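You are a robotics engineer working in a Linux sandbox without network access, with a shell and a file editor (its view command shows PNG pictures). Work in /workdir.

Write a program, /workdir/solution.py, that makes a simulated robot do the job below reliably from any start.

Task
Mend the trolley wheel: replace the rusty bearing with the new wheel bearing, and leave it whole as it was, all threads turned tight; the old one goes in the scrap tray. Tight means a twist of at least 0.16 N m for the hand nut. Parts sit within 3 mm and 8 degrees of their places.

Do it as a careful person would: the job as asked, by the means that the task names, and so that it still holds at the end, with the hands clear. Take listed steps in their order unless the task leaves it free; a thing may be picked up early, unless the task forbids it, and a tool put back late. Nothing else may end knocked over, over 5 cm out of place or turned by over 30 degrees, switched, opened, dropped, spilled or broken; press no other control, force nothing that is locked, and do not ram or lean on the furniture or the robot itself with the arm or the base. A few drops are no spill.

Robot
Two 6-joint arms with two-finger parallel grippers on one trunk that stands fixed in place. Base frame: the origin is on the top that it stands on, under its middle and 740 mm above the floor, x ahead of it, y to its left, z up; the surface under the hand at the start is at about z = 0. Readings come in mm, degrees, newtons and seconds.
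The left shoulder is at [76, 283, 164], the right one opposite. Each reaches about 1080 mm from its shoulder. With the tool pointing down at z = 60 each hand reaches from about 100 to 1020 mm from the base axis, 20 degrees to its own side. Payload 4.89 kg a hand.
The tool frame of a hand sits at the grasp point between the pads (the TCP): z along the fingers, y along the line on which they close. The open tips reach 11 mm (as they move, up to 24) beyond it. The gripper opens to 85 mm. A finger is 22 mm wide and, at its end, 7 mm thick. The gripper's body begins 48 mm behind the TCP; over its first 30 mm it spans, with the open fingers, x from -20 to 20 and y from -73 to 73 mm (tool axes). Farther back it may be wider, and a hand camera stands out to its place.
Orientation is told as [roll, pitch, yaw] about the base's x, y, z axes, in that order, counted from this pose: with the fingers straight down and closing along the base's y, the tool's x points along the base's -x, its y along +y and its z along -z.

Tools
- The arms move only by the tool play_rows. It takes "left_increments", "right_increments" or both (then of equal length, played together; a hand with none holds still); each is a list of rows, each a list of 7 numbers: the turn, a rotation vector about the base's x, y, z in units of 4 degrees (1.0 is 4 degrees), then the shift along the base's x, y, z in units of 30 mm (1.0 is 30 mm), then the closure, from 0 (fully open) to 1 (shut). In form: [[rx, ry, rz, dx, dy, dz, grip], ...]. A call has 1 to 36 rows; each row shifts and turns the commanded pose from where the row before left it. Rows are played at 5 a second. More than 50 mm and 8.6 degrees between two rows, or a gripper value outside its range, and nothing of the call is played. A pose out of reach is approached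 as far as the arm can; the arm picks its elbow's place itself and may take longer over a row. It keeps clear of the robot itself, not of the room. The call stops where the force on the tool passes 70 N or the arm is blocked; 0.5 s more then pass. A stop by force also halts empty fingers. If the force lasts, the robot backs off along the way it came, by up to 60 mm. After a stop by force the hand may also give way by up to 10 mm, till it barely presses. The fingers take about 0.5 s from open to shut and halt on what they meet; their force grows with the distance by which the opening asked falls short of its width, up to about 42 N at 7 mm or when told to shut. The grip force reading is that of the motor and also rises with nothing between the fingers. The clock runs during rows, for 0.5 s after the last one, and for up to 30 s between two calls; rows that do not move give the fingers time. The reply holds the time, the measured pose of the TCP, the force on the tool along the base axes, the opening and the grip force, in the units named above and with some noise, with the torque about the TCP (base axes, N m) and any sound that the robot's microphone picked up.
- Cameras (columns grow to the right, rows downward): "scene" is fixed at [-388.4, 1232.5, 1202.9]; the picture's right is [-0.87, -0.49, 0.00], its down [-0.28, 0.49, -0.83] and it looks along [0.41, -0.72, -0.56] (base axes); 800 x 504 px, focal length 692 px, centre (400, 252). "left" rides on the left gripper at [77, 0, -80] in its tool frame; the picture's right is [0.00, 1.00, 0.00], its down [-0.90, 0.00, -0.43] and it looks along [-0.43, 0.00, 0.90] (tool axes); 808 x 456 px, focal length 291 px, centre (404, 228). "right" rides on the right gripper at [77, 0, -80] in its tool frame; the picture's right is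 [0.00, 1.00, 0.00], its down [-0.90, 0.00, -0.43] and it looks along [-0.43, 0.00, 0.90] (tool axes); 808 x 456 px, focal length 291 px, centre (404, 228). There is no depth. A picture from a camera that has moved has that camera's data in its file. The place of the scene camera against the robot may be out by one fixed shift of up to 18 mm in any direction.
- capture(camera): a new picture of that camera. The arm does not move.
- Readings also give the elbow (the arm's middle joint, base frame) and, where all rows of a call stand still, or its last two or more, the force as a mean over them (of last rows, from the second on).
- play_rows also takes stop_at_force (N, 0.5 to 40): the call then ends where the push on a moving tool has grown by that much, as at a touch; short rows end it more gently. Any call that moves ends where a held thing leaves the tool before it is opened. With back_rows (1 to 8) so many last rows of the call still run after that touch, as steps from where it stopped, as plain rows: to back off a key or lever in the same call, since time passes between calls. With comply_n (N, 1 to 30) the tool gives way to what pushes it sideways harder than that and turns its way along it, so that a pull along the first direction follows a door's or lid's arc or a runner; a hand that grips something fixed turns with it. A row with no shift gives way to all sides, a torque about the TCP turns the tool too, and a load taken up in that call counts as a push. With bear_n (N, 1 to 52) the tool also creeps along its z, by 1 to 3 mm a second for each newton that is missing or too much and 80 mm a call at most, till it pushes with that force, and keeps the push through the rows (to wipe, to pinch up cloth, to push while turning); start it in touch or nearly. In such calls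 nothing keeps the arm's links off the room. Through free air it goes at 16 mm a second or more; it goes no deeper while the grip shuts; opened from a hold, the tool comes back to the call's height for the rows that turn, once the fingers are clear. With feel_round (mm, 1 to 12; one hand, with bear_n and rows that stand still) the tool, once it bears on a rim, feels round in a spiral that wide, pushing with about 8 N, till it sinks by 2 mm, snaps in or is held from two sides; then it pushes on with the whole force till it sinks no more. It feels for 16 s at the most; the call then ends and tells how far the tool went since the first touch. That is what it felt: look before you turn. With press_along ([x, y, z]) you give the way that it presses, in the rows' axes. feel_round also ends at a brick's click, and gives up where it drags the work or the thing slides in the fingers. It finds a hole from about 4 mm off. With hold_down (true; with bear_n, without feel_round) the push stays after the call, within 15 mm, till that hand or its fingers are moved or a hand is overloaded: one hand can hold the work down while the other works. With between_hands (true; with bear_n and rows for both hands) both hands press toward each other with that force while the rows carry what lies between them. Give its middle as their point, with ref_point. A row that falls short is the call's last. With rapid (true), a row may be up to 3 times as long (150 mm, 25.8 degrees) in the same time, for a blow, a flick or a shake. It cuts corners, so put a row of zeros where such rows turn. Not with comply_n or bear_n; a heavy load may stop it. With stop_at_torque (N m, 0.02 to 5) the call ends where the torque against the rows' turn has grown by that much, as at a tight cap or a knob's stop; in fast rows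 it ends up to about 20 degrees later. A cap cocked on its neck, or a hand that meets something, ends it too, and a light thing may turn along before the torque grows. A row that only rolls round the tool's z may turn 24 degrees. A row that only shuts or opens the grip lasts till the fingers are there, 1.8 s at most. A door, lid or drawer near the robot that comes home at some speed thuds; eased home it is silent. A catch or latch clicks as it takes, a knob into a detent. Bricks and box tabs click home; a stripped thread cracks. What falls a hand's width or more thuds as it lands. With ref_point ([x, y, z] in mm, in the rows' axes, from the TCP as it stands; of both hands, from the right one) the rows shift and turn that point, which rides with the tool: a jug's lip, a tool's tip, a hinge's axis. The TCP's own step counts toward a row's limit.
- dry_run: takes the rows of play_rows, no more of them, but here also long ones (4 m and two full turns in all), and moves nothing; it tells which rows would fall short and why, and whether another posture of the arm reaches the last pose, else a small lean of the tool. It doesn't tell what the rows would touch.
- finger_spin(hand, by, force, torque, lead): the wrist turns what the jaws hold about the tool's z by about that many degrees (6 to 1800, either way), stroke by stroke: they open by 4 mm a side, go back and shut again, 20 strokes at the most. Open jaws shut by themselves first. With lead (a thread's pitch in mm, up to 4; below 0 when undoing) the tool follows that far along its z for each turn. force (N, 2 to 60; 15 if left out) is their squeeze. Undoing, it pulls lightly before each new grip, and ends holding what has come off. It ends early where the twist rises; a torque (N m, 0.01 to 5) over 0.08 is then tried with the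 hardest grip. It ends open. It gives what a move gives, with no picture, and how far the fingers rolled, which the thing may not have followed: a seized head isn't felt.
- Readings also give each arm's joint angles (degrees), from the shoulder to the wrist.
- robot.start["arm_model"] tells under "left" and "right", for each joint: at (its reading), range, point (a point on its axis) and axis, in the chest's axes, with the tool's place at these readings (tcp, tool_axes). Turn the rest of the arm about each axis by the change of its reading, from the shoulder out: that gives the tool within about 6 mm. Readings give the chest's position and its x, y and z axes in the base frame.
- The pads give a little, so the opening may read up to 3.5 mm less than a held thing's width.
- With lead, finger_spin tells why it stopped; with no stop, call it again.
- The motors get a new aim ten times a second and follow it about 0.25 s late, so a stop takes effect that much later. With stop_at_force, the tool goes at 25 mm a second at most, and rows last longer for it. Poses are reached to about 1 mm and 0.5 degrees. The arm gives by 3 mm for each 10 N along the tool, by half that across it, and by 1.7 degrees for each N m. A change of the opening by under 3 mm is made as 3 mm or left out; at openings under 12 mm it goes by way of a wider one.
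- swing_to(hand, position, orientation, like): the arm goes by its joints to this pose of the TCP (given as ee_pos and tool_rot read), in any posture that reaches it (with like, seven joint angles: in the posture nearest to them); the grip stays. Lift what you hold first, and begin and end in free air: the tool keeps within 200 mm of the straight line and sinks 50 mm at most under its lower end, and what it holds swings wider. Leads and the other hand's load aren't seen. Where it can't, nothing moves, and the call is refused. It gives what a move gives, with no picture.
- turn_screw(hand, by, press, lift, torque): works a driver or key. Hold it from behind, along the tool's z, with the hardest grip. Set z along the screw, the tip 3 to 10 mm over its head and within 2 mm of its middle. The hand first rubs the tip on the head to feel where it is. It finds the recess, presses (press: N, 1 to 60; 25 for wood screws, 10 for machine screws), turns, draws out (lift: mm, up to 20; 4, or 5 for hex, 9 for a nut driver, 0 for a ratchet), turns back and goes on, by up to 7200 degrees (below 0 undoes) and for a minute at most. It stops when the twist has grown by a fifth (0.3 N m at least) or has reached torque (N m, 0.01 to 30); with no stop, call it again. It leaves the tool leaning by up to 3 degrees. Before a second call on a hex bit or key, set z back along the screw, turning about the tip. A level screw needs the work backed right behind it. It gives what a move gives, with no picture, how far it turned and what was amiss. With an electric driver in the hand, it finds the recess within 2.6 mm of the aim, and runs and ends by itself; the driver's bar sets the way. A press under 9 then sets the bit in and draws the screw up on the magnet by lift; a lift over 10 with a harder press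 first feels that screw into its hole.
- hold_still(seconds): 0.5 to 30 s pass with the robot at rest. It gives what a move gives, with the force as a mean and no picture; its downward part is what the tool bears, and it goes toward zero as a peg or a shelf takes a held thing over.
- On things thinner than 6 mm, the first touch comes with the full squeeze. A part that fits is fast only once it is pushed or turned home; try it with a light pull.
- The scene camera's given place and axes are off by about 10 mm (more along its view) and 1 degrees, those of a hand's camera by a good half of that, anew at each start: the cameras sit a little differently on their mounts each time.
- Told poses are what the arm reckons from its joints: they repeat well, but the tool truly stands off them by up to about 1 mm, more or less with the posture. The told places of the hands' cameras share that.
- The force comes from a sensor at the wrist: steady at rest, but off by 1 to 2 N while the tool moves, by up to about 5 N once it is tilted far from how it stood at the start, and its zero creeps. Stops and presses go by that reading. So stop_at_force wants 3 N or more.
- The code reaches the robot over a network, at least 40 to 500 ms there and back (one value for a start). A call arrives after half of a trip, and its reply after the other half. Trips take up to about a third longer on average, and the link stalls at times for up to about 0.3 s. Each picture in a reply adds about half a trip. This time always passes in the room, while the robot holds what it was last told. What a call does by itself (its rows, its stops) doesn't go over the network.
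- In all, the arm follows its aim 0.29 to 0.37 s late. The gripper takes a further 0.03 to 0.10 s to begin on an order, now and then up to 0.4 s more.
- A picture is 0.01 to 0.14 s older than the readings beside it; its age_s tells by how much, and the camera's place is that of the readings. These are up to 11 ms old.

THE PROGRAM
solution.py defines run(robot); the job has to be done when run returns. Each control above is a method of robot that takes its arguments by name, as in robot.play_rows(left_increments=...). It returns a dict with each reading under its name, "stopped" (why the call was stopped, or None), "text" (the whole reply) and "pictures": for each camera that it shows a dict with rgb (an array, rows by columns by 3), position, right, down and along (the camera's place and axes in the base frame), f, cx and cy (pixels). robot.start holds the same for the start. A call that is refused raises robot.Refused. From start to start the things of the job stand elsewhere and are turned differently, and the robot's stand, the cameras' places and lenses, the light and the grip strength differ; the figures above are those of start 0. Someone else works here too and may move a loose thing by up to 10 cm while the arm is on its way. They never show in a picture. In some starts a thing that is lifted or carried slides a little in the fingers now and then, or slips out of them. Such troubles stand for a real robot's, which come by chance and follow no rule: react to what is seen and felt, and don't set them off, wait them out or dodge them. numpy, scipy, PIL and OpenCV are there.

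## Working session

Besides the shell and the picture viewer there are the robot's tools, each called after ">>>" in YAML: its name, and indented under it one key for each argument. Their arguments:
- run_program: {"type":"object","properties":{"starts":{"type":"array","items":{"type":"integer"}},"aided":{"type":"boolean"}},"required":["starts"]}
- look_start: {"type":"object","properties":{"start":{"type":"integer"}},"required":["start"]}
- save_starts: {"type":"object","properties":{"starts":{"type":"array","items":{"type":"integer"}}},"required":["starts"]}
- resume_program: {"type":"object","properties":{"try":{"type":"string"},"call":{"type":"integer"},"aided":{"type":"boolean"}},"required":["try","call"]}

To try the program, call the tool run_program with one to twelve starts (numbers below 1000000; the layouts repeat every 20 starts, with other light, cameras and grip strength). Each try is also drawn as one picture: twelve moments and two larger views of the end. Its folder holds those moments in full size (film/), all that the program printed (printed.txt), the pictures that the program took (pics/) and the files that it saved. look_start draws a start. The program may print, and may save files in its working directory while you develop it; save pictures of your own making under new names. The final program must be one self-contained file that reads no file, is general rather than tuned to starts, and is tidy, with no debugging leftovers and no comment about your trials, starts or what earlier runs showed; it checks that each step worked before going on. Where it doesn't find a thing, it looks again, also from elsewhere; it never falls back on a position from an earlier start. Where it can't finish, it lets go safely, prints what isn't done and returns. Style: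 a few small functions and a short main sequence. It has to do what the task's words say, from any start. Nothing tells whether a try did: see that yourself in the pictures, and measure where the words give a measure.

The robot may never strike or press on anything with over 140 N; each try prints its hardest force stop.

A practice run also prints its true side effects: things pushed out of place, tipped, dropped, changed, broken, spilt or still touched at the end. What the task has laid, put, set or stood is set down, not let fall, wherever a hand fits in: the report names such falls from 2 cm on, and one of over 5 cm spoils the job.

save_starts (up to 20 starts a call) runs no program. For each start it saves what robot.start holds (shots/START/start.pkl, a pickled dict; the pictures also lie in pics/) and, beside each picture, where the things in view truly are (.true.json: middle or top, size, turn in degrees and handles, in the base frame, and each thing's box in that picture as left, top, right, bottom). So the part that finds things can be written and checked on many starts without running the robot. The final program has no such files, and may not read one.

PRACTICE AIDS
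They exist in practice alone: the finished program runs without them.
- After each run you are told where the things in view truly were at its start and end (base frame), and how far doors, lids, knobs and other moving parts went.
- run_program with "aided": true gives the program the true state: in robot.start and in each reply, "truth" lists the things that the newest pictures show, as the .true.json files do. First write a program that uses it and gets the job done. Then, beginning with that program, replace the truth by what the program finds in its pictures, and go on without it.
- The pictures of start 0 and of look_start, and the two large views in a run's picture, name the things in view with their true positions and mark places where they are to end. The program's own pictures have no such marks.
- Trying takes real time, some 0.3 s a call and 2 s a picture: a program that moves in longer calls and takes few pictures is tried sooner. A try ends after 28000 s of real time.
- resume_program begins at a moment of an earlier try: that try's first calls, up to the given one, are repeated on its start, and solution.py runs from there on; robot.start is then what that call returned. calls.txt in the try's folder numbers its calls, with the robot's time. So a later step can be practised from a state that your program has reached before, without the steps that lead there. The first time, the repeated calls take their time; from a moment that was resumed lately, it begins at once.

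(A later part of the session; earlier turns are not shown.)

View /workdir/data/ev/e207_335.png

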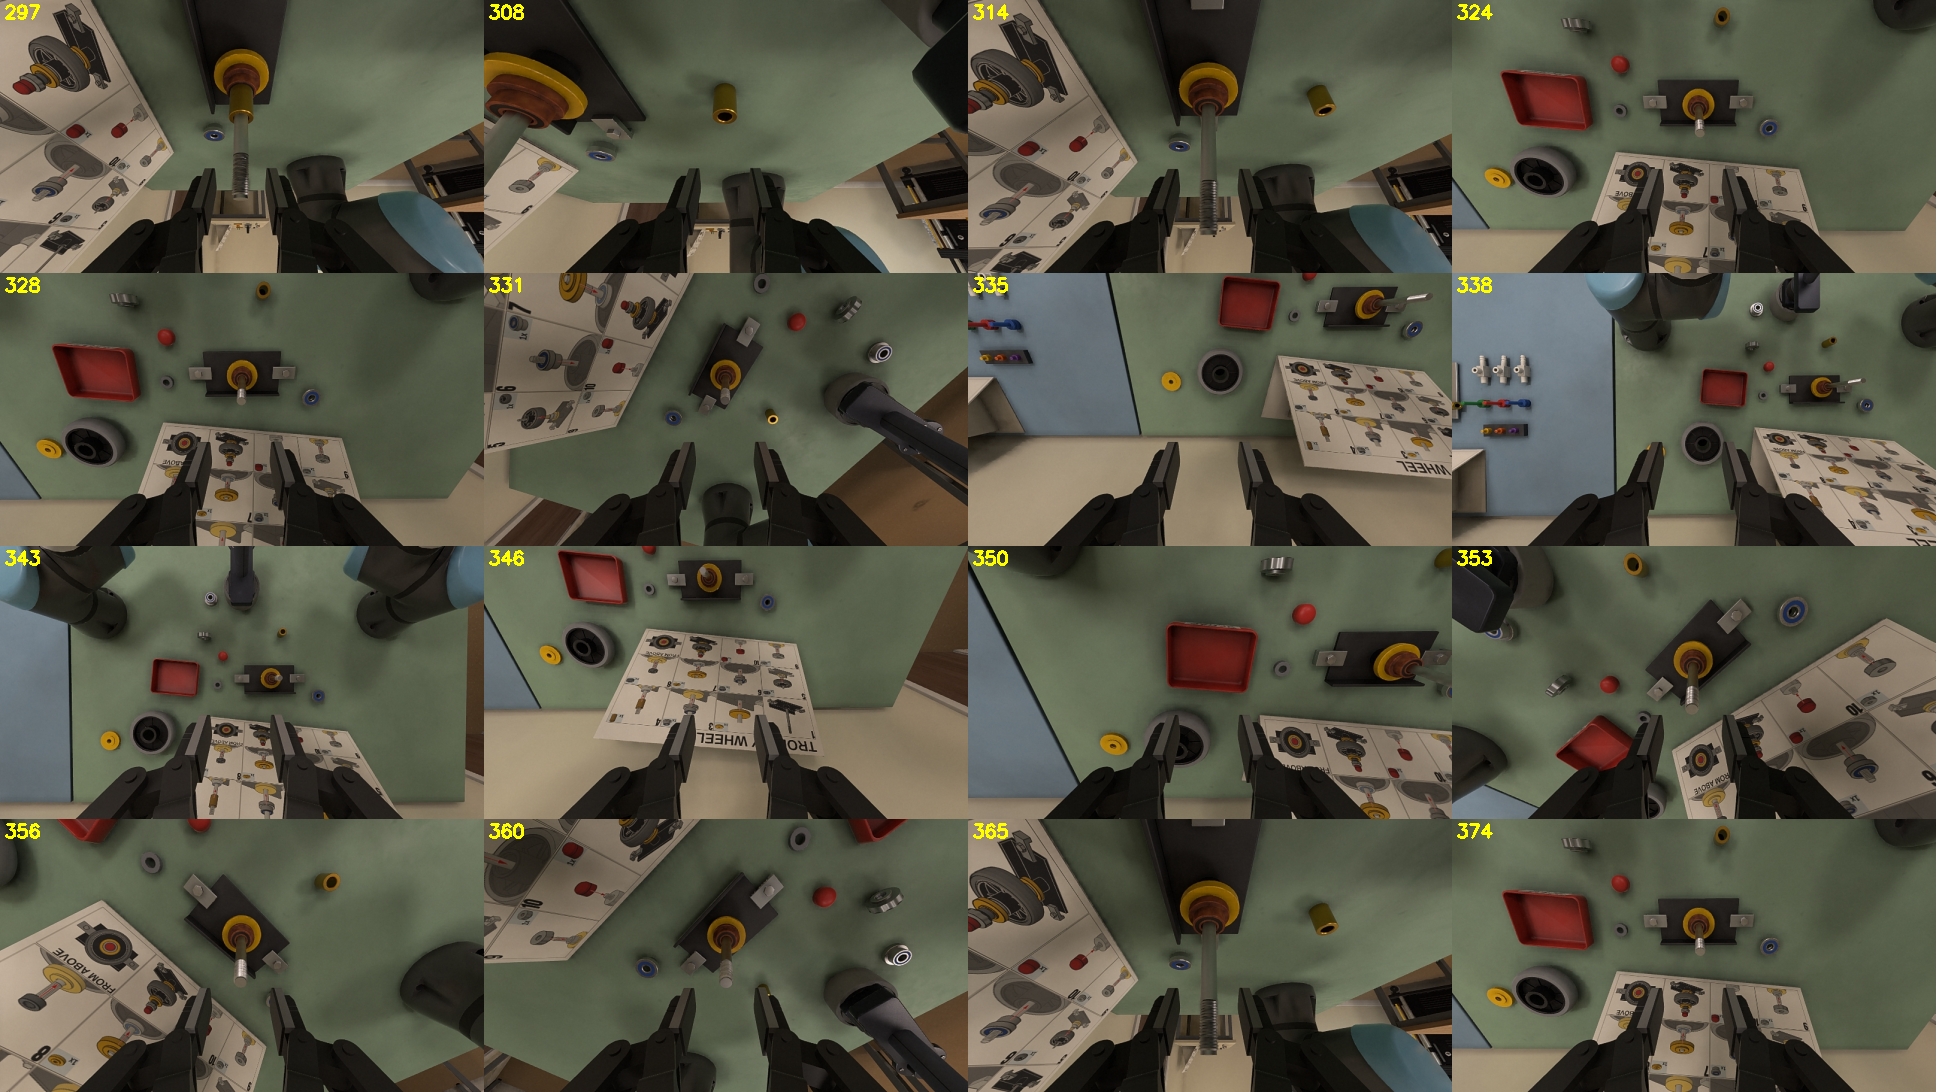

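View /workdir/data/ev/e207_385.png

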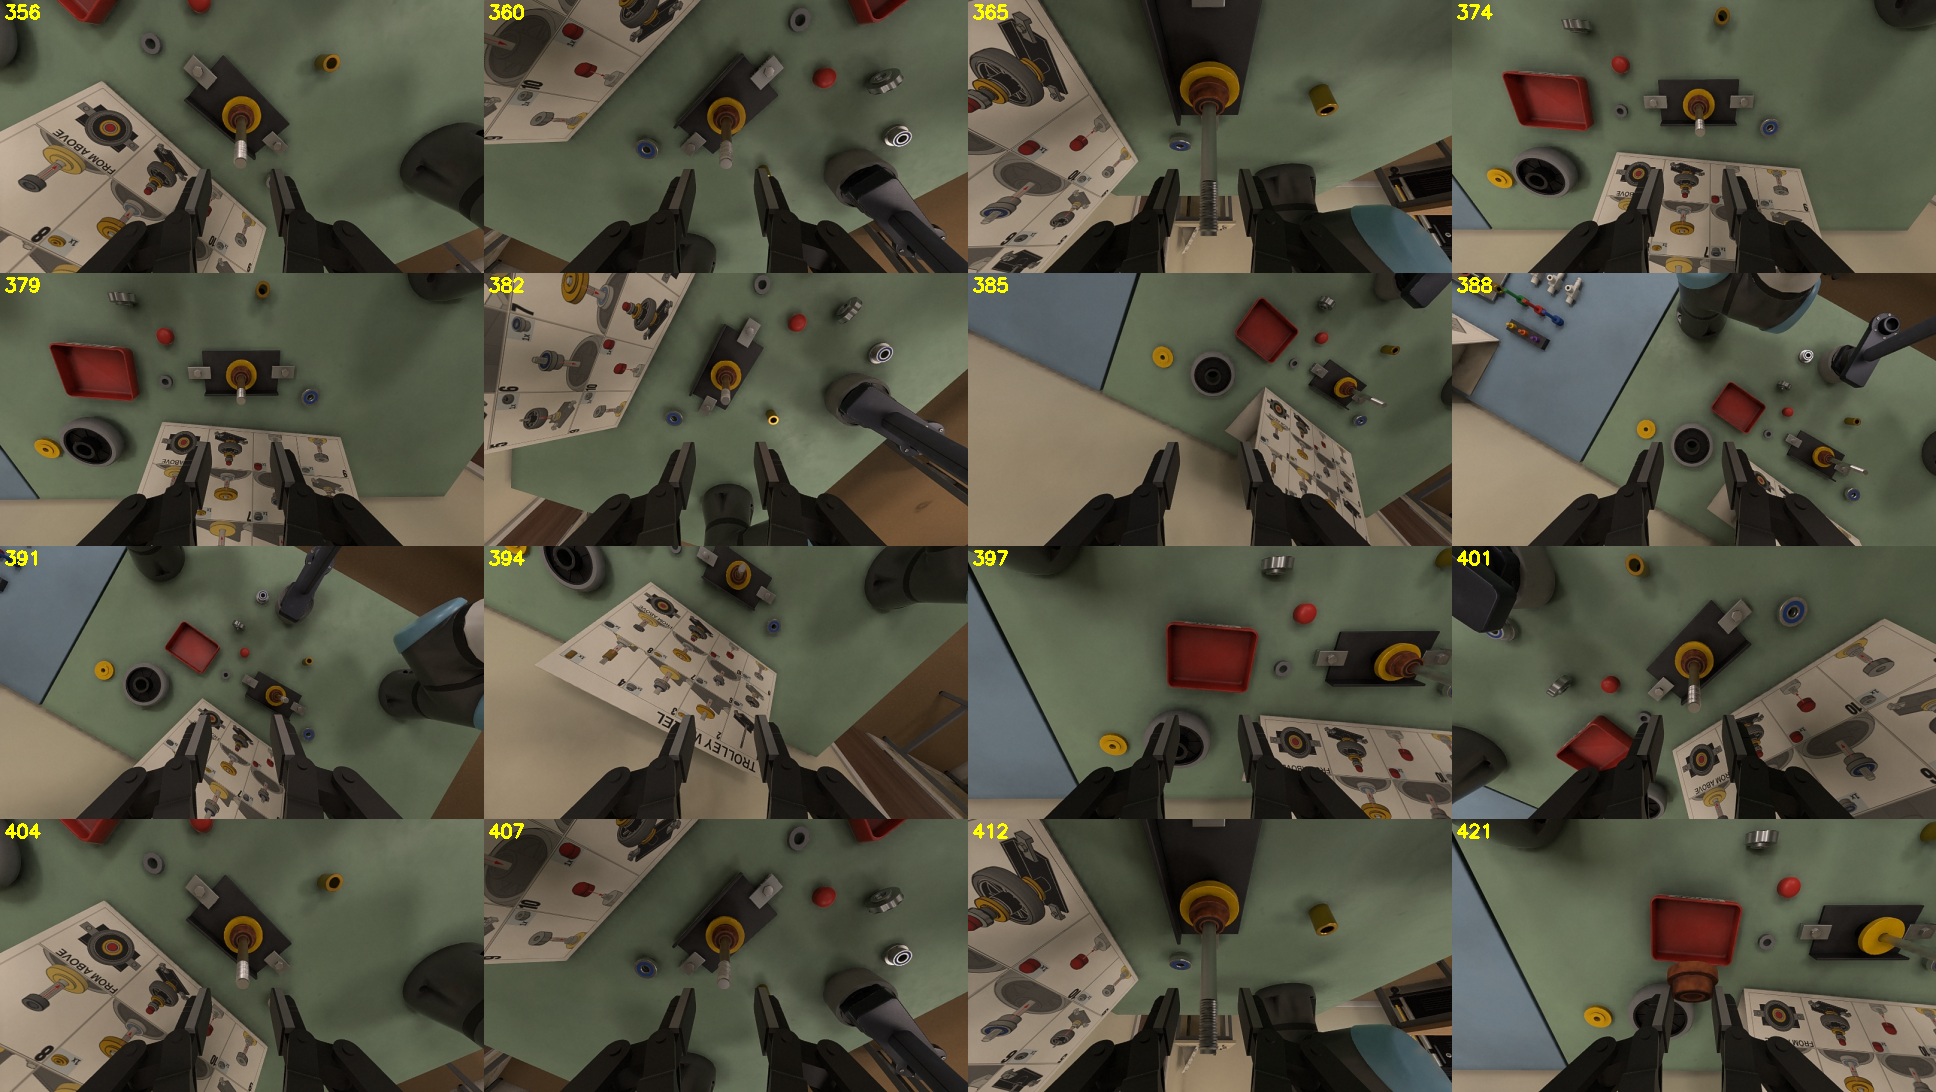

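View /workdir/data/ev/e207_670.png

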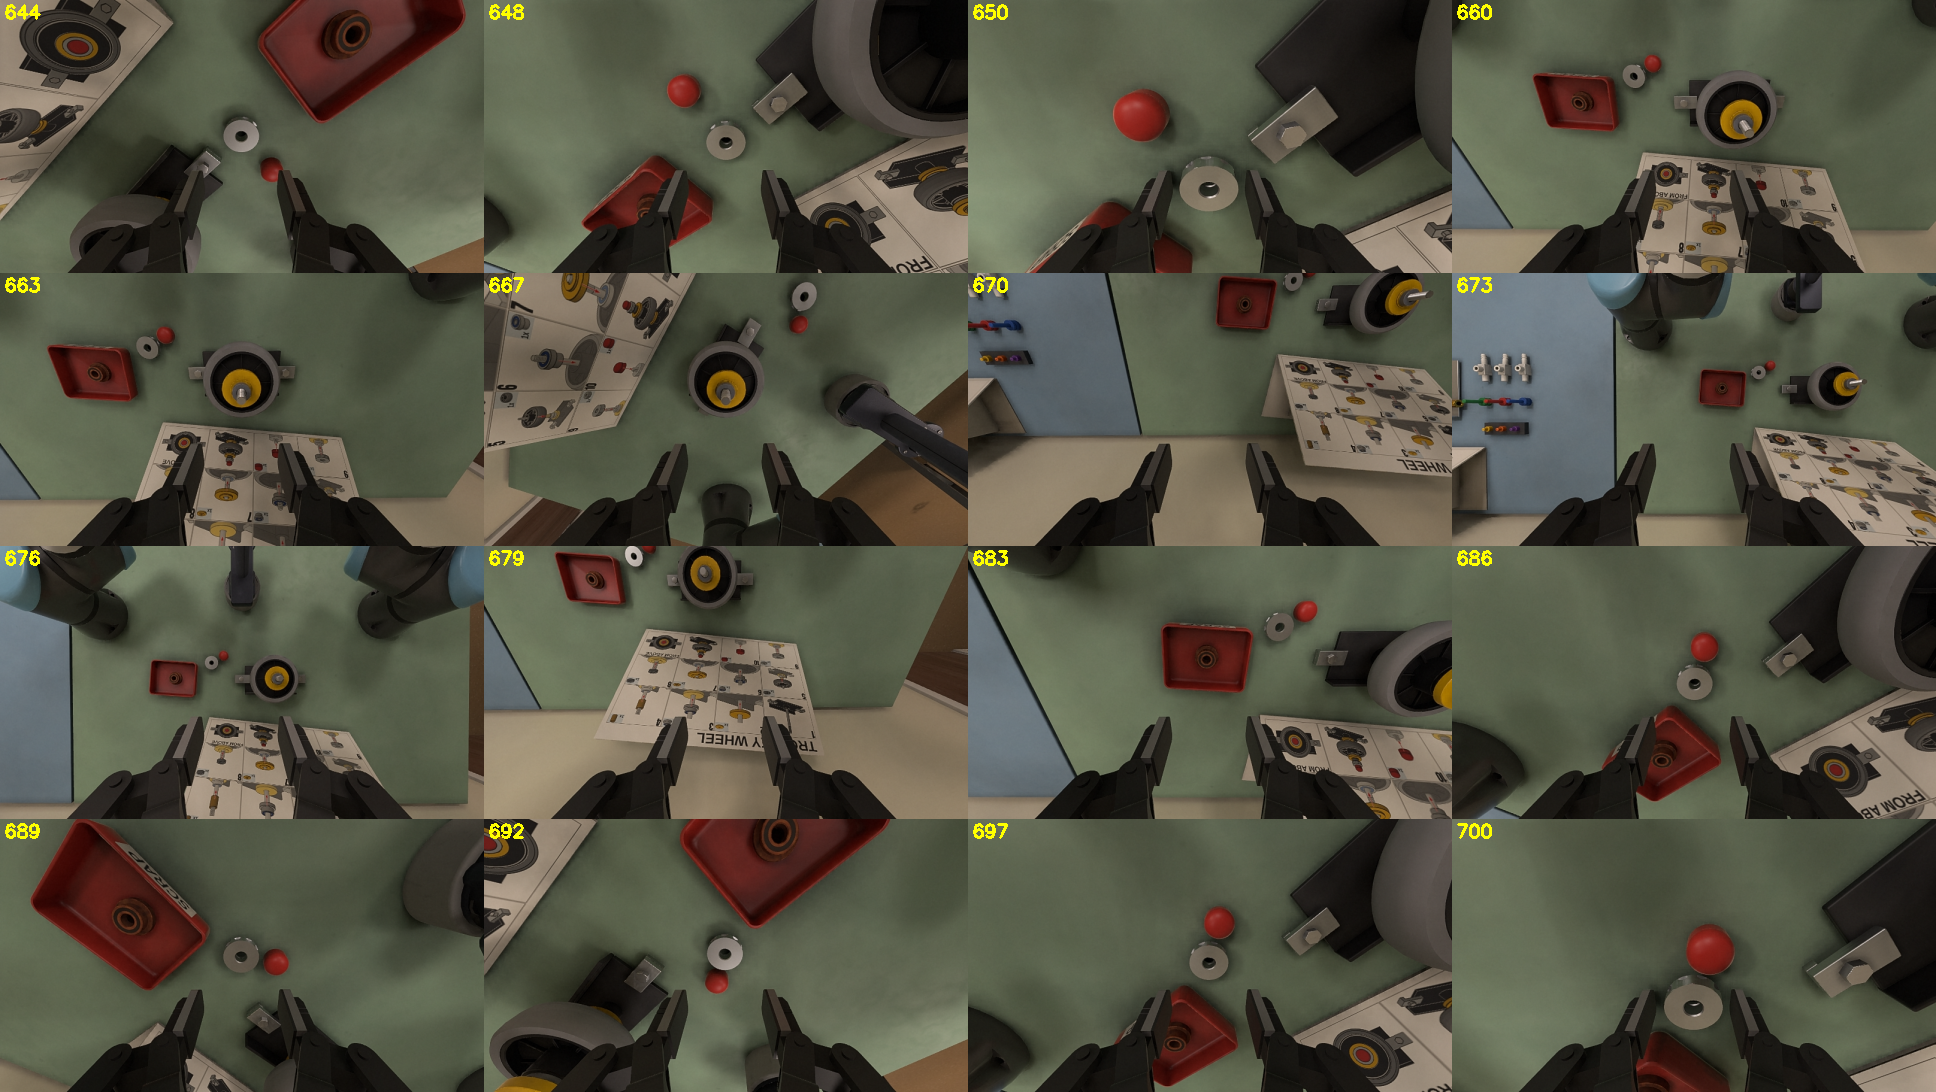

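View /workdir/data/ev/e200_270.png

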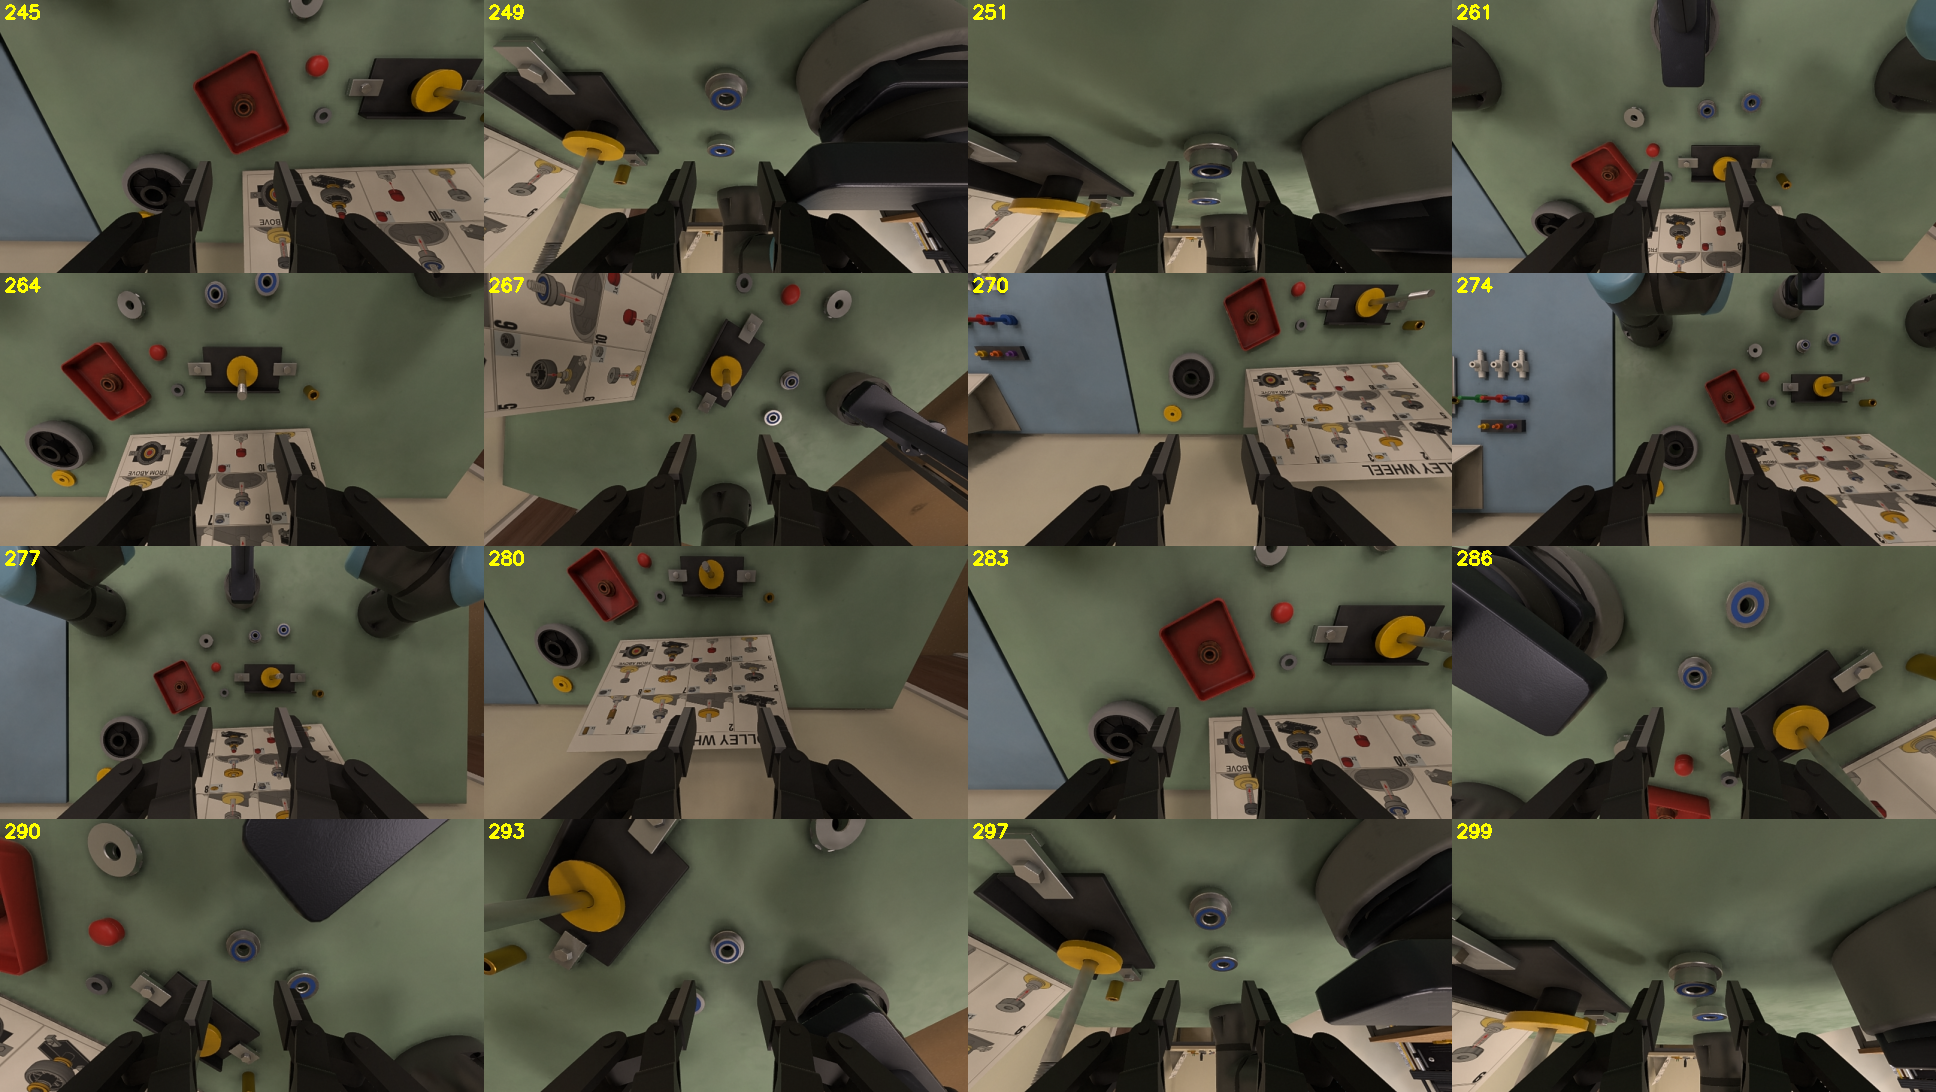

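View /workdir/data/ev/e201_319.png

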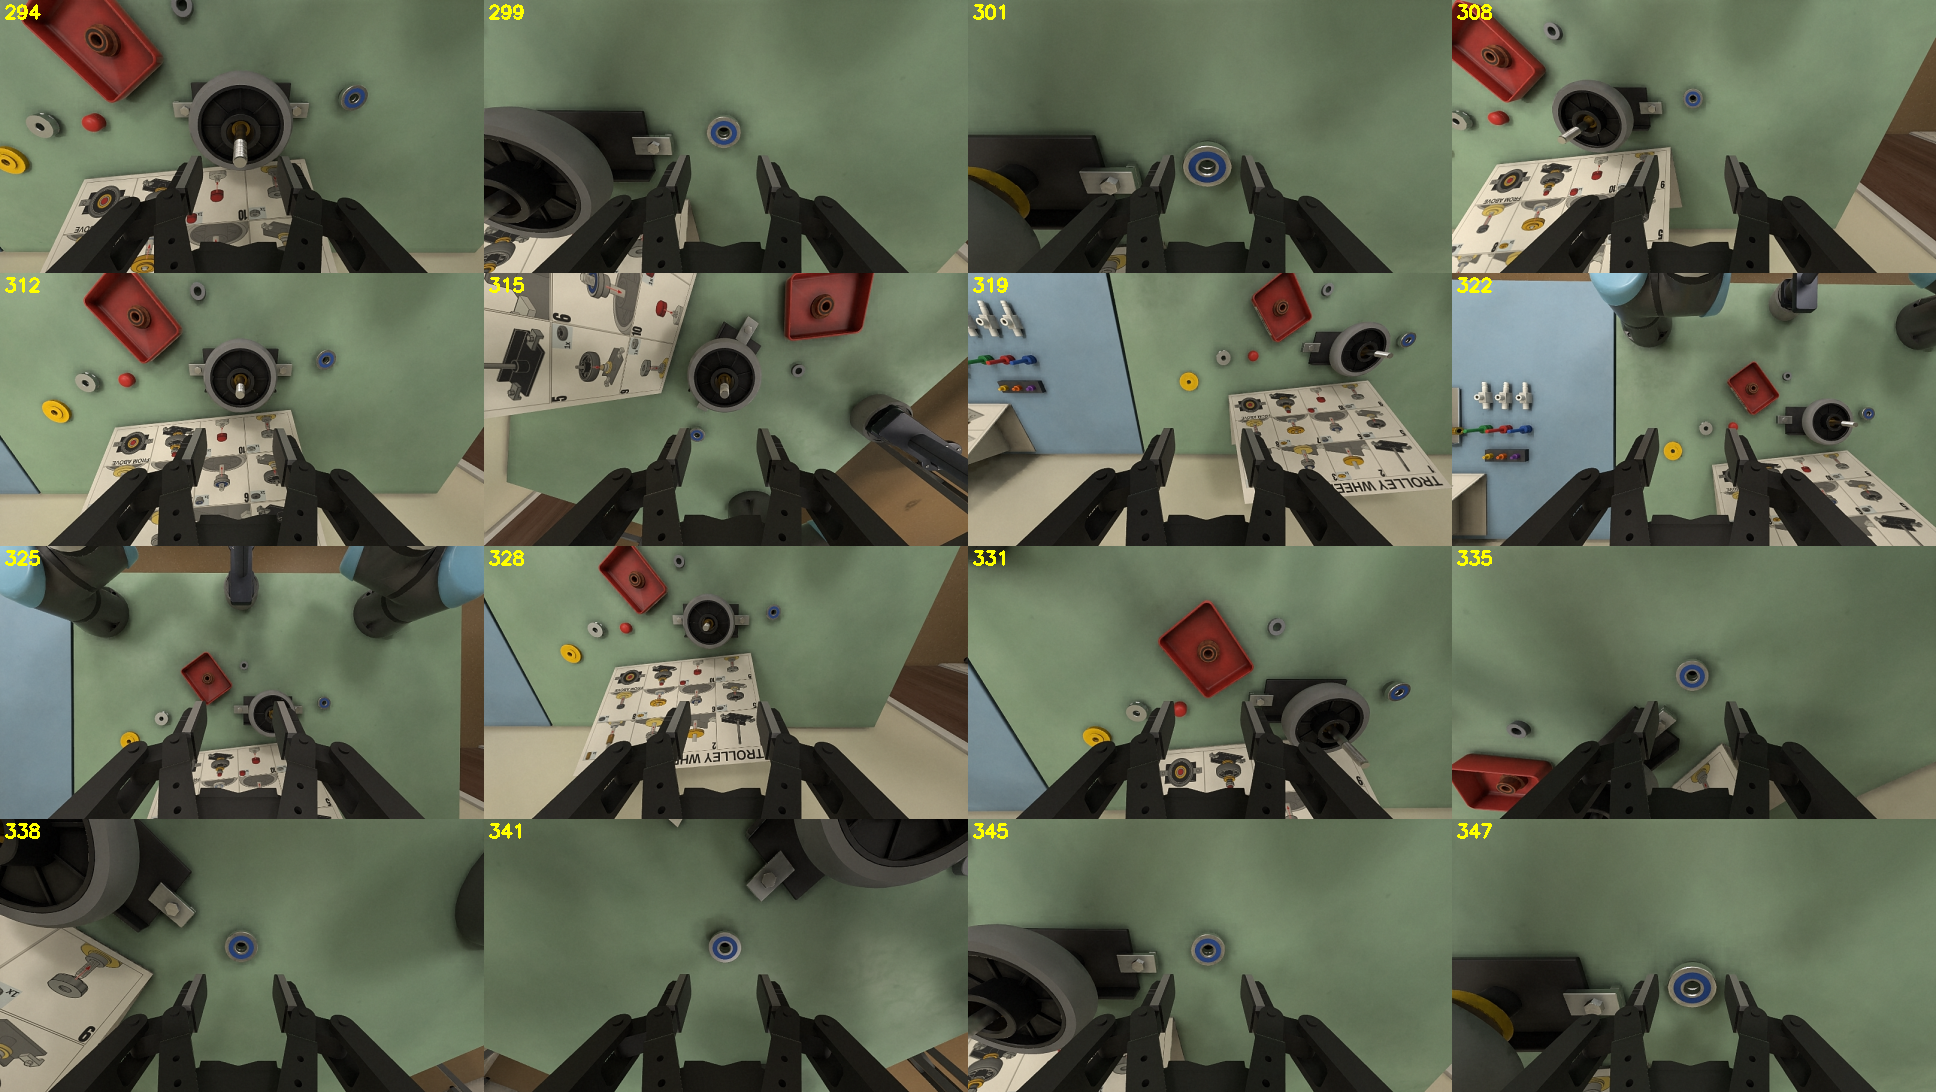

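View /workdir/data/ev/e205_178.png

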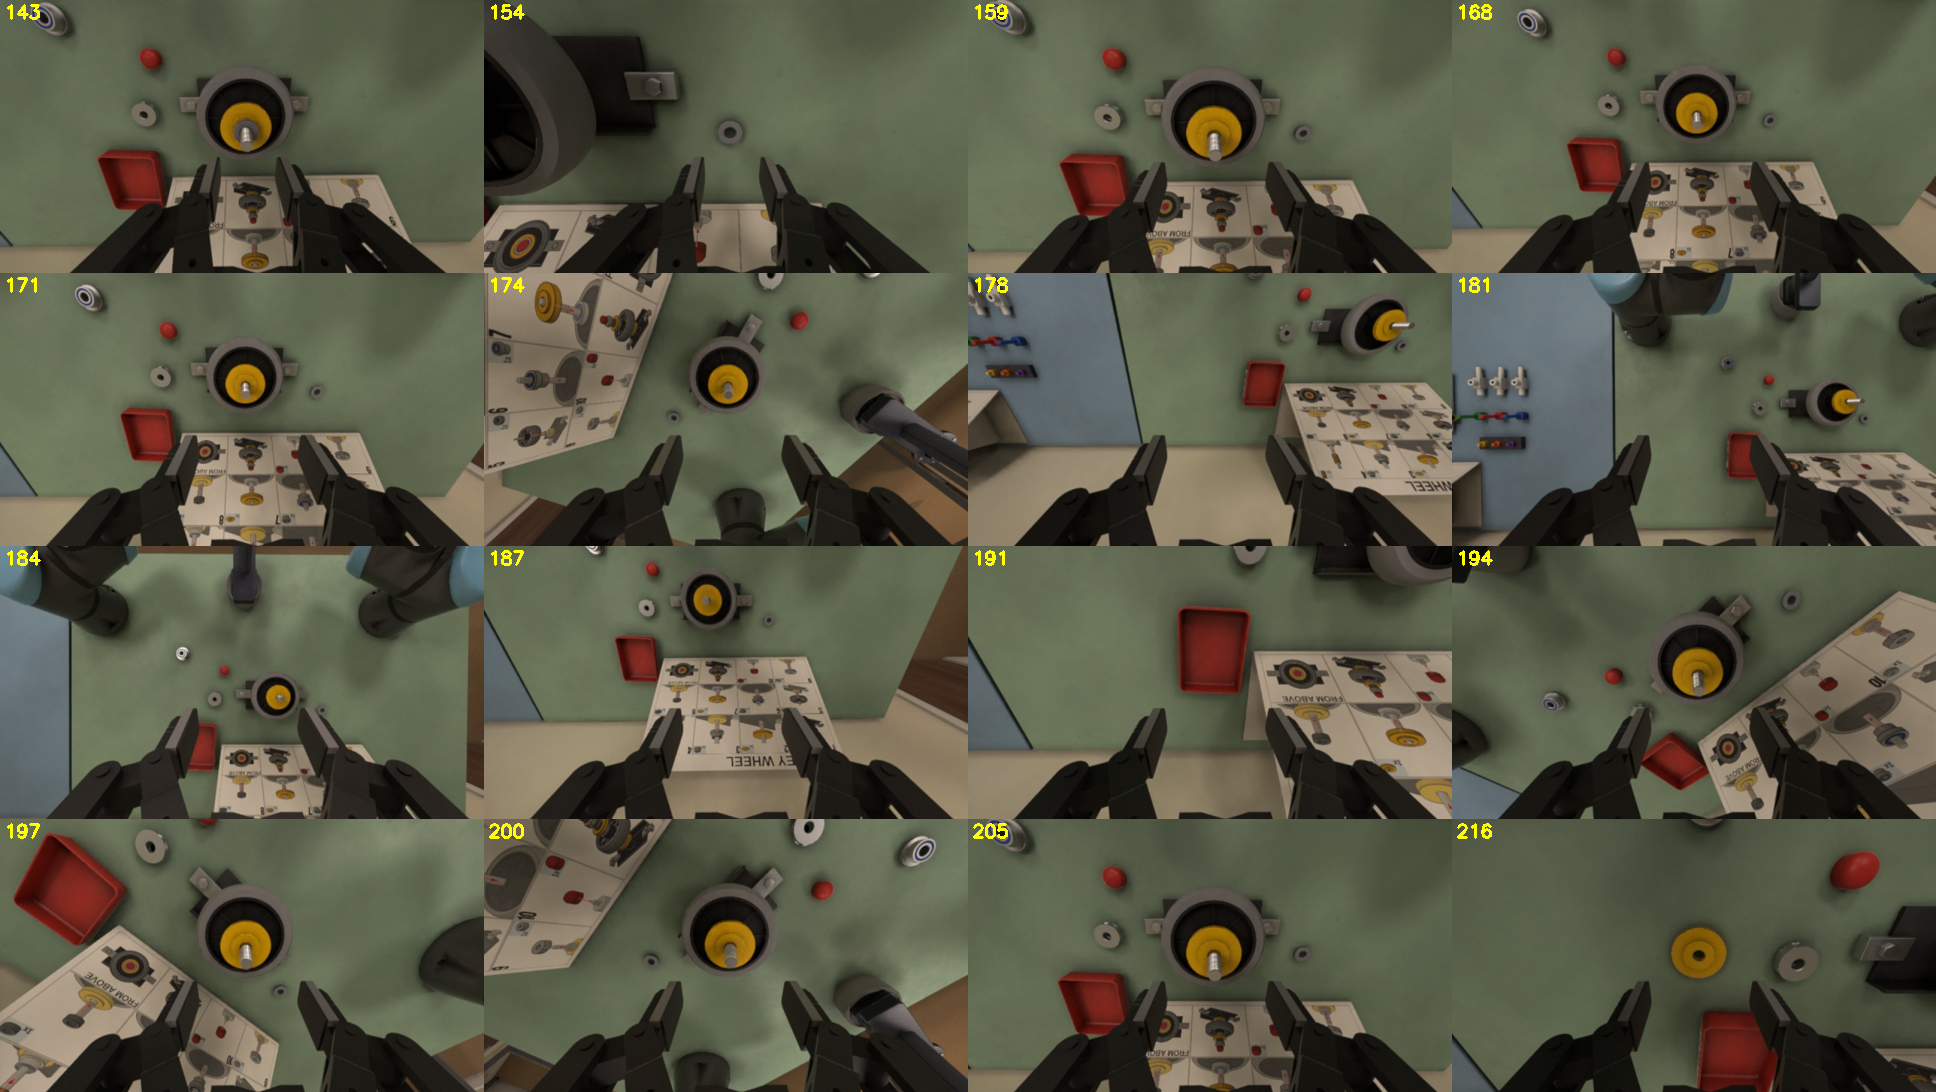

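>>> run_program:
  starts: [210,211,212,213,214,215,216,217,218,219]

```text
start 210: the program ran to its end; ended at 2027 s after 970 calls; force stops 0; side effects: none; picture: runs/036_start210/film.png
truly, at the start (base frame, mm): wheel bearing middle [341.0, 115.0, 10.0], turned -77.0 degrees; thread guard middle [254.0, 82.0, 113.0], turned -90.0 degrees; spoked wheel middle [254.0, 82.0, 72.0], turned -90.0 degrees; hand nut middle [254.0, 82.0, 135.0], turned -90.0 degrees; hub cap middle [254.0, 82.0, 156.0], turned -90.0 degrees; leaflet middle [480.0, 48.0, 133.0], turned -91.0 degrees
truly, at the end (base frame, mm): wheel bearing middle [254.0, 83.0, 47.0], turned 13.0 degrees; thread guard middle [254.0, 82.0, 32.0], turned -90.0 degrees; thread guard middle [108.0, 121.0, 6.0], turned -90.0 degrees; spacer tube middle [619.0, -262.0, 16.0], turned -7.0 degrees; axle collar middle [292.0, -127.0, 5.0], turned -90.0 degrees; hand nut middle [168.0, -47.0, 8.0], turned -164.0 degrees; hub cap middle [284.0, -63.0, 10.0], turned -135.0 degrees; rusty bearing middle [198.0, -176.0, 14.0], turned 0.0 degrees; scrap tray top [199.0, -176.0, 4.0], turned -78.0 degrees; leaflet middle [480.0, 48.0, 133.0], turned -91.0 degrees; scrap tray middle [199.0, -176.0, 15.0], turned -78.0 degrees
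Stopped, as the spacer is out of reach. Not done: refit the spacer, refit the wheel, refit the upper bearing, refit the thread guard, refit the axle collar, refit the hand nut, refit the hub cap

start 211: the program ran to its end; ended at 983 s after 537 calls; force stops 0; side effects: none; picture: runs/036_start211/film.png
truly, at the start (base frame, mm): wheel bearing middle [173.0, -121.0, 10.0], turned -65.0 degrees; wheel bearing middle [354.0, 32.0, 98.0], turned -90.0 degrees; thread guard middle [354.0, 32.0, 32.0], turned -90.0 degrees; thread guard middle [354.0, 32.0, 113.0], turned -90.0 degrees; spoked wheel middle [354.0, 32.0, 72.0], turned -90.0 degrees; axle collar middle [354.0, 32.0, 123.0], turned -90.0 degrees; hand nut middle [354.0, 32.0, 135.0], turned -90.0 degrees; hub cap middle [354.0, 32.0, 156.0], turned -90.0 degrees; scrap tray top [513.0, -163.0, 4.0], turned -96.0 degrees; leaflet middle [595.0, 140.0, 133.0], turned -89.0 degrees; scrap tray middle [513.0, -163.0, 15.0], turned -96.0 degrees
truly, at the end (base frame, mm): wheel bearing middle [354.0, 32.0, 98.0], turned -90.0 degrees; thread guard middle [354.0, 32.0, 32.0], turned -90.0 degrees; thread guard middle [354.0, 32.0, 113.0], turned -38.0 degrees; spoked wheel middle [354.0, 32.0, 72.0], turned -90.0 degrees; axle collar middle [354.0, 32.0, 123.0], turned -91.0 degrees; hand nut middle [354.0, 32.0, 135.0], turned -127.0 degrees; hub cap middle [354.0, 32.0, 156.0], turned -91.0 degrees; rusty bearing middle [512.0, -161.0, 14.0], turned -95.0 degrees; scrap tray top [513.0, -163.0, 4.0], turned -96.0 degrees; leaflet middle [595.0, 140.0, 133.0], turned -89.0 degrees; scrap tray middle [513.0, -163.0, 15.0], turned -96.0 degrees
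The wheel is mended and the rusty bearing is in the scrap tray.

start 212: the program ran to its end; ended at 777 s after 410 calls; force stops 0; side effects: none; picture: runs/036_start212/film.png
truly, at the start (base frame, mm): wheel bearing middle [254.0, -18.0, 98.0], turned -90.0 degrees; thread guard middle [254.0, -18.0, 32.0], turned -90.0 degrees; thread guard middle [254.0, -18.0, 113.0], turned -90.0 degrees; spoked wheel middle [254.0, -18.0, 72.0], turned -90.0 degrees; axle collar middle [254.0, -18.0, 123.0], turned -90.0 degrees; hand nut middle [254.0, -18.0, 135.0], turned -90.0 degrees; hub cap middle [254.0, -18.0, 156.0], turned -90.0 degrees; rusty bearing middle [254.0, -18.0, 47.0], turned -90.0 degrees; scrap tray top [284.0, -273.0, 4.0], turned -93.0 degrees; leaflet middle [472.0, 43.0, 133.0], turned -98.0 degrees
truly, at the end (base frame, mm): wheel bearing middle [254.0, -18.0, 47.0], turned 123.0 degrees; wheel bearing middle [254.0, -18.0, 98.0], turned -91.0 degrees; thread guard middle [254.0, -18.0, 32.0], turned -90.0 degrees; thread guard middle [254.0, -18.0, 113.0], turned -91.0 degrees; spoked wheel middle [254.0, -19.0, 72.0], turned -90.0 degrees; axle collar middle [254.0, -18.0, 123.0], turned -91.0 degrees; hand nut middle [254.0, -18.0, 135.0], turned -154.0 degrees; hub cap middle [254.0, -18.0, 156.0], turned -90.0 degrees; rusty bearing middle [284.0, -272.0, 14.0], turned -75.0 degrees; scrap tray top [284.0, -273.0, 4.0], turned -93.0 degrees; leaflet middle [472.0, 43.0, 133.0], turned -98.0 degrees; scrap tray middle [284.0, -273.0, 15.0], turned -93.0 degrees
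The wheel is mended and the rusty bearing is in the scrap tray.

start 213: the program ran to its end; ended at 1051 s after 629 calls; force stops 0; side effects: none; picture: runs/036_start213/film.png
truly, at the start (base frame, mm): wheel bearing middle [221.0, -72.0, 10.0], turned -79.0 degrees; thread guard middle [254.0, 82.0, 113.0], turned -90.0 degrees; spoked wheel middle [254.0, 82.0, 72.0], turned -90.0 degrees; hand nut middle [254.0, 82.0, 135.0], turned -90.0 degrees; hub cap middle [254.0, 82.0, 156.0], turned -90.0 degrees; scrap tray top [275.0, -279.0, 4.0], turned -173.0 degrees; leaflet middle [493.0, 22.0, 133.0], turned -91.0 degrees
truly, at the end (base frame, mm): thread guard middle [254.0, 82.0, 113.0], turned -90.0 degrees; spoked wheel middle [254.0, 82.0, 72.0], turned -90.0 degrees; hand nut middle [254.0, 82.0, 135.0], turned -126.0 degrees; hub cap middle [254.0, 82.0, 156.0], turned -78.0 degrees; rusty bearing middle [274.0, -280.0, 14.0], turned -102.0 degrees; scrap tray top [275.0, -280.0, 4.0], turned -174.0 degrees; leaflet middle [493.0, 22.0, 133.0], turned -91.0 degrees
The wheel is mended and the rusty bearing is in the scrap tray.

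start 214: the program ran to its end; ended at 770 s after 409 calls; force stops 0; side effects: none; picture: runs/036_start214/film.png
truly, at the start (base frame, mm): thread guard middle [254.0, 82.0, 113.0], turned -90.0 degrees; spoked wheel middle [254.0, 82.0, 72.0], turned -90.0 degrees; axle collar middle [254.0, 82.0, 123.0], turned -90.0 degrees; hand nut middle [254.0, 82.0, 135.0], turned -90.0 degrees; hub cap middle [254.0, 82.0, 156.0], turned -90.0 degrees; scrap tray top [205.0, -115.0, 4.0], turned 93.0 degrees; leaflet middle [489.0, 151.0, 133.0], turned -87.0 degrees
truly, at the end (base frame, mm): thread guard middle [254.0, 82.0, 113.0], turned -90.0 degrees; spoked wheel middle [254.0, 82.0, 72.0], turned -90.0 degrees; axle collar middle [254.0, 82.0, 123.0], turned -90.0 degrees; hand nut middle [254.0, 82.0, 135.0], turned -159.0 degrees; hub cap middle [254.0, 82.0, 156.0], turned -90.0 degrees; rusty bearing middle [206.0, -115.0, 14.0], turned -180.0 degrees; scrap tray top [205.0, -115.0, 4.0], turned 93.0 degrees; leaflet middle [489.0, 151.0, 133.0], turned -87.0 degrees; scrap tray middle [205.0, -115.0, 15.0], turned 93.0 degrees
The wheel is mended and the rusty bearing is in the scrap tray.

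start 215: the program ran to its end; ended at 1061 s after 580 calls; force stops 0; side effects: none; picture: runs/036_start215/film.png
truly, at the start (base frame, mm): wheel bearing middle [170.0, -233.0, 10.0], turned -105.0 degrees; thread guard middle [254.0, 32.0, 113.0], turned -90.0 degrees; spoked wheel middle [254.0, 32.0, 72.0], turned -90.0 degrees; hand nut middle [254.0, 32.0, 135.0], turned -90.0 degrees; hub cap middle [254.0, 32.0, 156.0], turned -90.0 degrees; scrap tray top [144.0, -109.0, 4.0], turned -155.0 degrees; leaflet middle [443.0, 151.0, 133.0], turned -88.0 degrees
truly, at the end (base frame, mm): thread guard middle [254.0, 32.0, 113.0], turned -90.0 degrees; spoked wheel middle [255.0, 32.0, 72.0], turned -90.0 degrees; hand nut middle [254.0, 32.0, 135.0], turned -127.0 degrees; hub cap middle [254.0, 32.0, 156.0], turned -89.0 degrees; rusty bearing middle [141.0, -110.0, 14.0], turned -45.0 degrees; scrap tray top [144.0, -109.0, 4.0], turned -155.0 degrees; leaflet middle [443.0, 151.0, 133.0], turned -88.0 degrees; scrap tray middle [144.0, -109.0, 15.0], turned -155.0 degrees
The wheel is mended and the rusty bearing is in the scrap tray.

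start 216: the program ran to its end; ended at 774 s after 384 calls; force stops 0; side effects: none; picture: runs/036_start216/film.png
truly, at the start (base frame, mm): wheel bearing middle [199.0, -224.0, 10.0], turned 131.0 degrees; thread guard middle [304.0, -18.0, 113.0], turned -90.0 degrees; spoked wheel middle [304.0, -18.0, 72.0], turned -90.0 degrees; axle collar middle [304.0, -18.0, 123.0], turned -90.0 degrees; hand nut middle [304.0, -18.0, 135.0], turned -90.0 degrees; hub cap middle [304.0, -18.0, 156.0], turned -90.0 degrees; scrap tray top [452.0, -262.0, 4.0], turned -114.0 degrees; leaflet middle [539.0, 70.0, 133.0], turned -85.0 degrees
truly, at the end (base frame, mm): thread guard middle [305.0, -18.0, 113.0], turned -89.0 degrees; spoked wheel middle [304.0, -18.0, 72.0], turned -89.0 degrees; axle collar middle [305.0, -18.0, 123.0], turned -89.0 degrees; hand nut middle [304.0, -18.0, 135.0], turned -128.0 degrees; hub cap middle [304.0, -18.0, 156.0], turned -90.0 degrees; rusty bearing middle [452.0, -262.0, 14.0], turned -30.0 degrees; scrap tray top [452.0, -262.0, 4.0], turned -114.0 degrees; leaflet middle [539.0, 70.0, 133.0], turned -85.0 degrees; scrap tray middle [452.0, -262.0, 15.0], turned -114.0 degrees
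The wheel is mended and the rusty bearing is in the scrap tray.

start 217: the program ran to its end; ended at 771 s after 415 calls; force stops 0; side effects: none; picture: runs/036_start217/film.png
truly, at the start (base frame, mm): thread guard middle [254.0, 82.0, 113.0], turned -90.0 degrees; spoked wheel middle [254.0, 82.0, 72.0], turned -90.0 degrees; axle collar middle [254.0, 82.0, 123.0], turned -90.0 degrees; hand nut middle [254.0, 82.0, 135.0], turned -90.0 degrees; hub cap middle [254.0, 82.0, 156.0], turned -90.0 degrees; scrap tray top [314.0, -66.0, 4.0], turned -167.0 degrees; leaflet middle [508.0, 144.0, 133.0], turned -92.0 degrees
truly, at the end (base frame, mm): thread guard middle [254.0, 82.0, 113.0], turned -90.0 degrees; spoked wheel middle [253.0, 82.0, 72.0], turned -90.0 degrees; axle collar middle [254.0, 82.0, 123.0], turned -89.0 degrees; hand nut middle [254.0, 82.0, 135.0], turned -154.0 degrees; hub cap middle [254.0, 82.0, 156.0], turned -90.0 degrees; rusty bearing middle [314.0, -65.0, 14.0], turned -90.0 degrees; scrap tray top [314.0, -66.0, 4.0], turned -167.0 degrees; scrap tray middle [314.0, -66.0, 15.0], turned -167.0 degrees; leaflet middle [508.0, 144.0, 133.0], turned -92.0 degrees
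The wheel is mended and the rusty bearing is in the scrap tray.

start 218: the program ran to its end; ended at 834 s after 405 calls; force stops 0; side effects: none; picture: runs/036_start218/film.png
truly, at the start (base frame, mm): wheel bearing middle [299.0, -266.0, 10.0], turned -143.0 degrees; thread guard middle [354.0, -18.0, 32.0], turned -90.0 degrees; thread guard middle [354.0, -18.0, 113.0], turned -90.0 degrees; spoked wheel middle [354.0, -18.0, 72.0], turned -90.0 degrees; axle collar middle [354.0, -18.0, 123.0], turned -90.0 degrees; hand nut middle [354.0, -18.0, 135.0], turned -90.0 degrees; hub cap middle [354.0, -18.0, 156.0], turned -90.0 degrees; scrap tray top [414.0, -298.0, 4.0], turned -115.0 degrees; leaflet middle [582.0, 61.0, 133.0], turned -80.0 degrees; scrap tray middle [414.0, -298.0, 15.0], turned -115.0 degrees
truly, at the end (base frame, mm): wheel bearing middle [354.0, -18.0, 47.0], turned -160.0 degrees; thread guard middle [354.0, -18.0, 32.0], turned -91.0 degrees; thread guard middle [354.0, -18.0, 113.0], turned -90.0 degrees; spoked wheel middle [354.0, -18.0, 72.0], turned -90.0 degrees; axle collar middle [354.0, -18.0, 123.0], turned -90.0 degrees; hand nut middle [354.0, -18.0, 135.0], turned -125.0 degrees; hub cap middle [354.0, -18.0, 156.0], turned -89.0 degrees; rusty bearing middle [414.0, -297.0, 14.0], turned -30.0 degrees; scrap tray top [414.0, -298.0, 4.0], turned -115.0 degrees; leaflet middle [582.0, 61.0, 133.0], turned -80.0 degrees; scrap tray middle [414.0, -298.0, 15.0], turned -115.0 degrees
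The wheel is mended and the rusty bearing is in the scrap tray.

start 219: the program ran to its end; ended at 866 s after 477 calls; force stops 0; side effects: none; picture: runs/036_start219/film.png
truly, at the start (base frame, mm): wheel bearing middle [266.0, -93.0, 10.0], turned -15.0 degrees; thread guard middle [254.0, 82.0, 113.0], turned -90.0 degrees; spoked wheel middle [254.0, 82.0, 72.0], turned -90.0 degrees; hand nut middle [254.0, 82.0, 135.0], turned -90.0 degrees; hub cap middle [254.0, 82.0, 156.0], turned -90.0 degrees; scrap tray top [202.0, -227.0, 4.0], turned -76.0 degrees; light switch rocker middle [636.0, 600.0, 453.0], turned to 7.0 degrees (shut -7.0, open 7.0); leaflet middle [489.0, 31.0, 133.0], turned -89.0 degrees
truly, at the end (base frame, mm): thread guard middle [254.0, 82.0, 113.0], turned -90.0 degrees; spoked wheel middle [254.0, 82.0, 72.0], turned -90.0 degrees; hand nut middle [254.0, 82.0, 135.0], turned -158.0 degrees; hub cap middle [254.0, 82.0, 156.0], turned -89.0 degrees; rusty bearing middle [200.0, -227.0, 14.0], turned 0.0 degrees; scrap tray top [202.0, -227.0, 4.0], turned -76.0 degrees; leaflet middle [489.0, 31.0, 133.0], turned -89.0 degrees; scrap tray middle [202.0, -227.0, 15.0], turned -76.0 degrees
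truly, parts that move: light switch rocker turns from -7 (shut) to 7 (open) degrees: 7 at the start, 7 to 7 on the way, 7 at the end
The wheel is mended and the rusty bearing is in the scrap tray.
```

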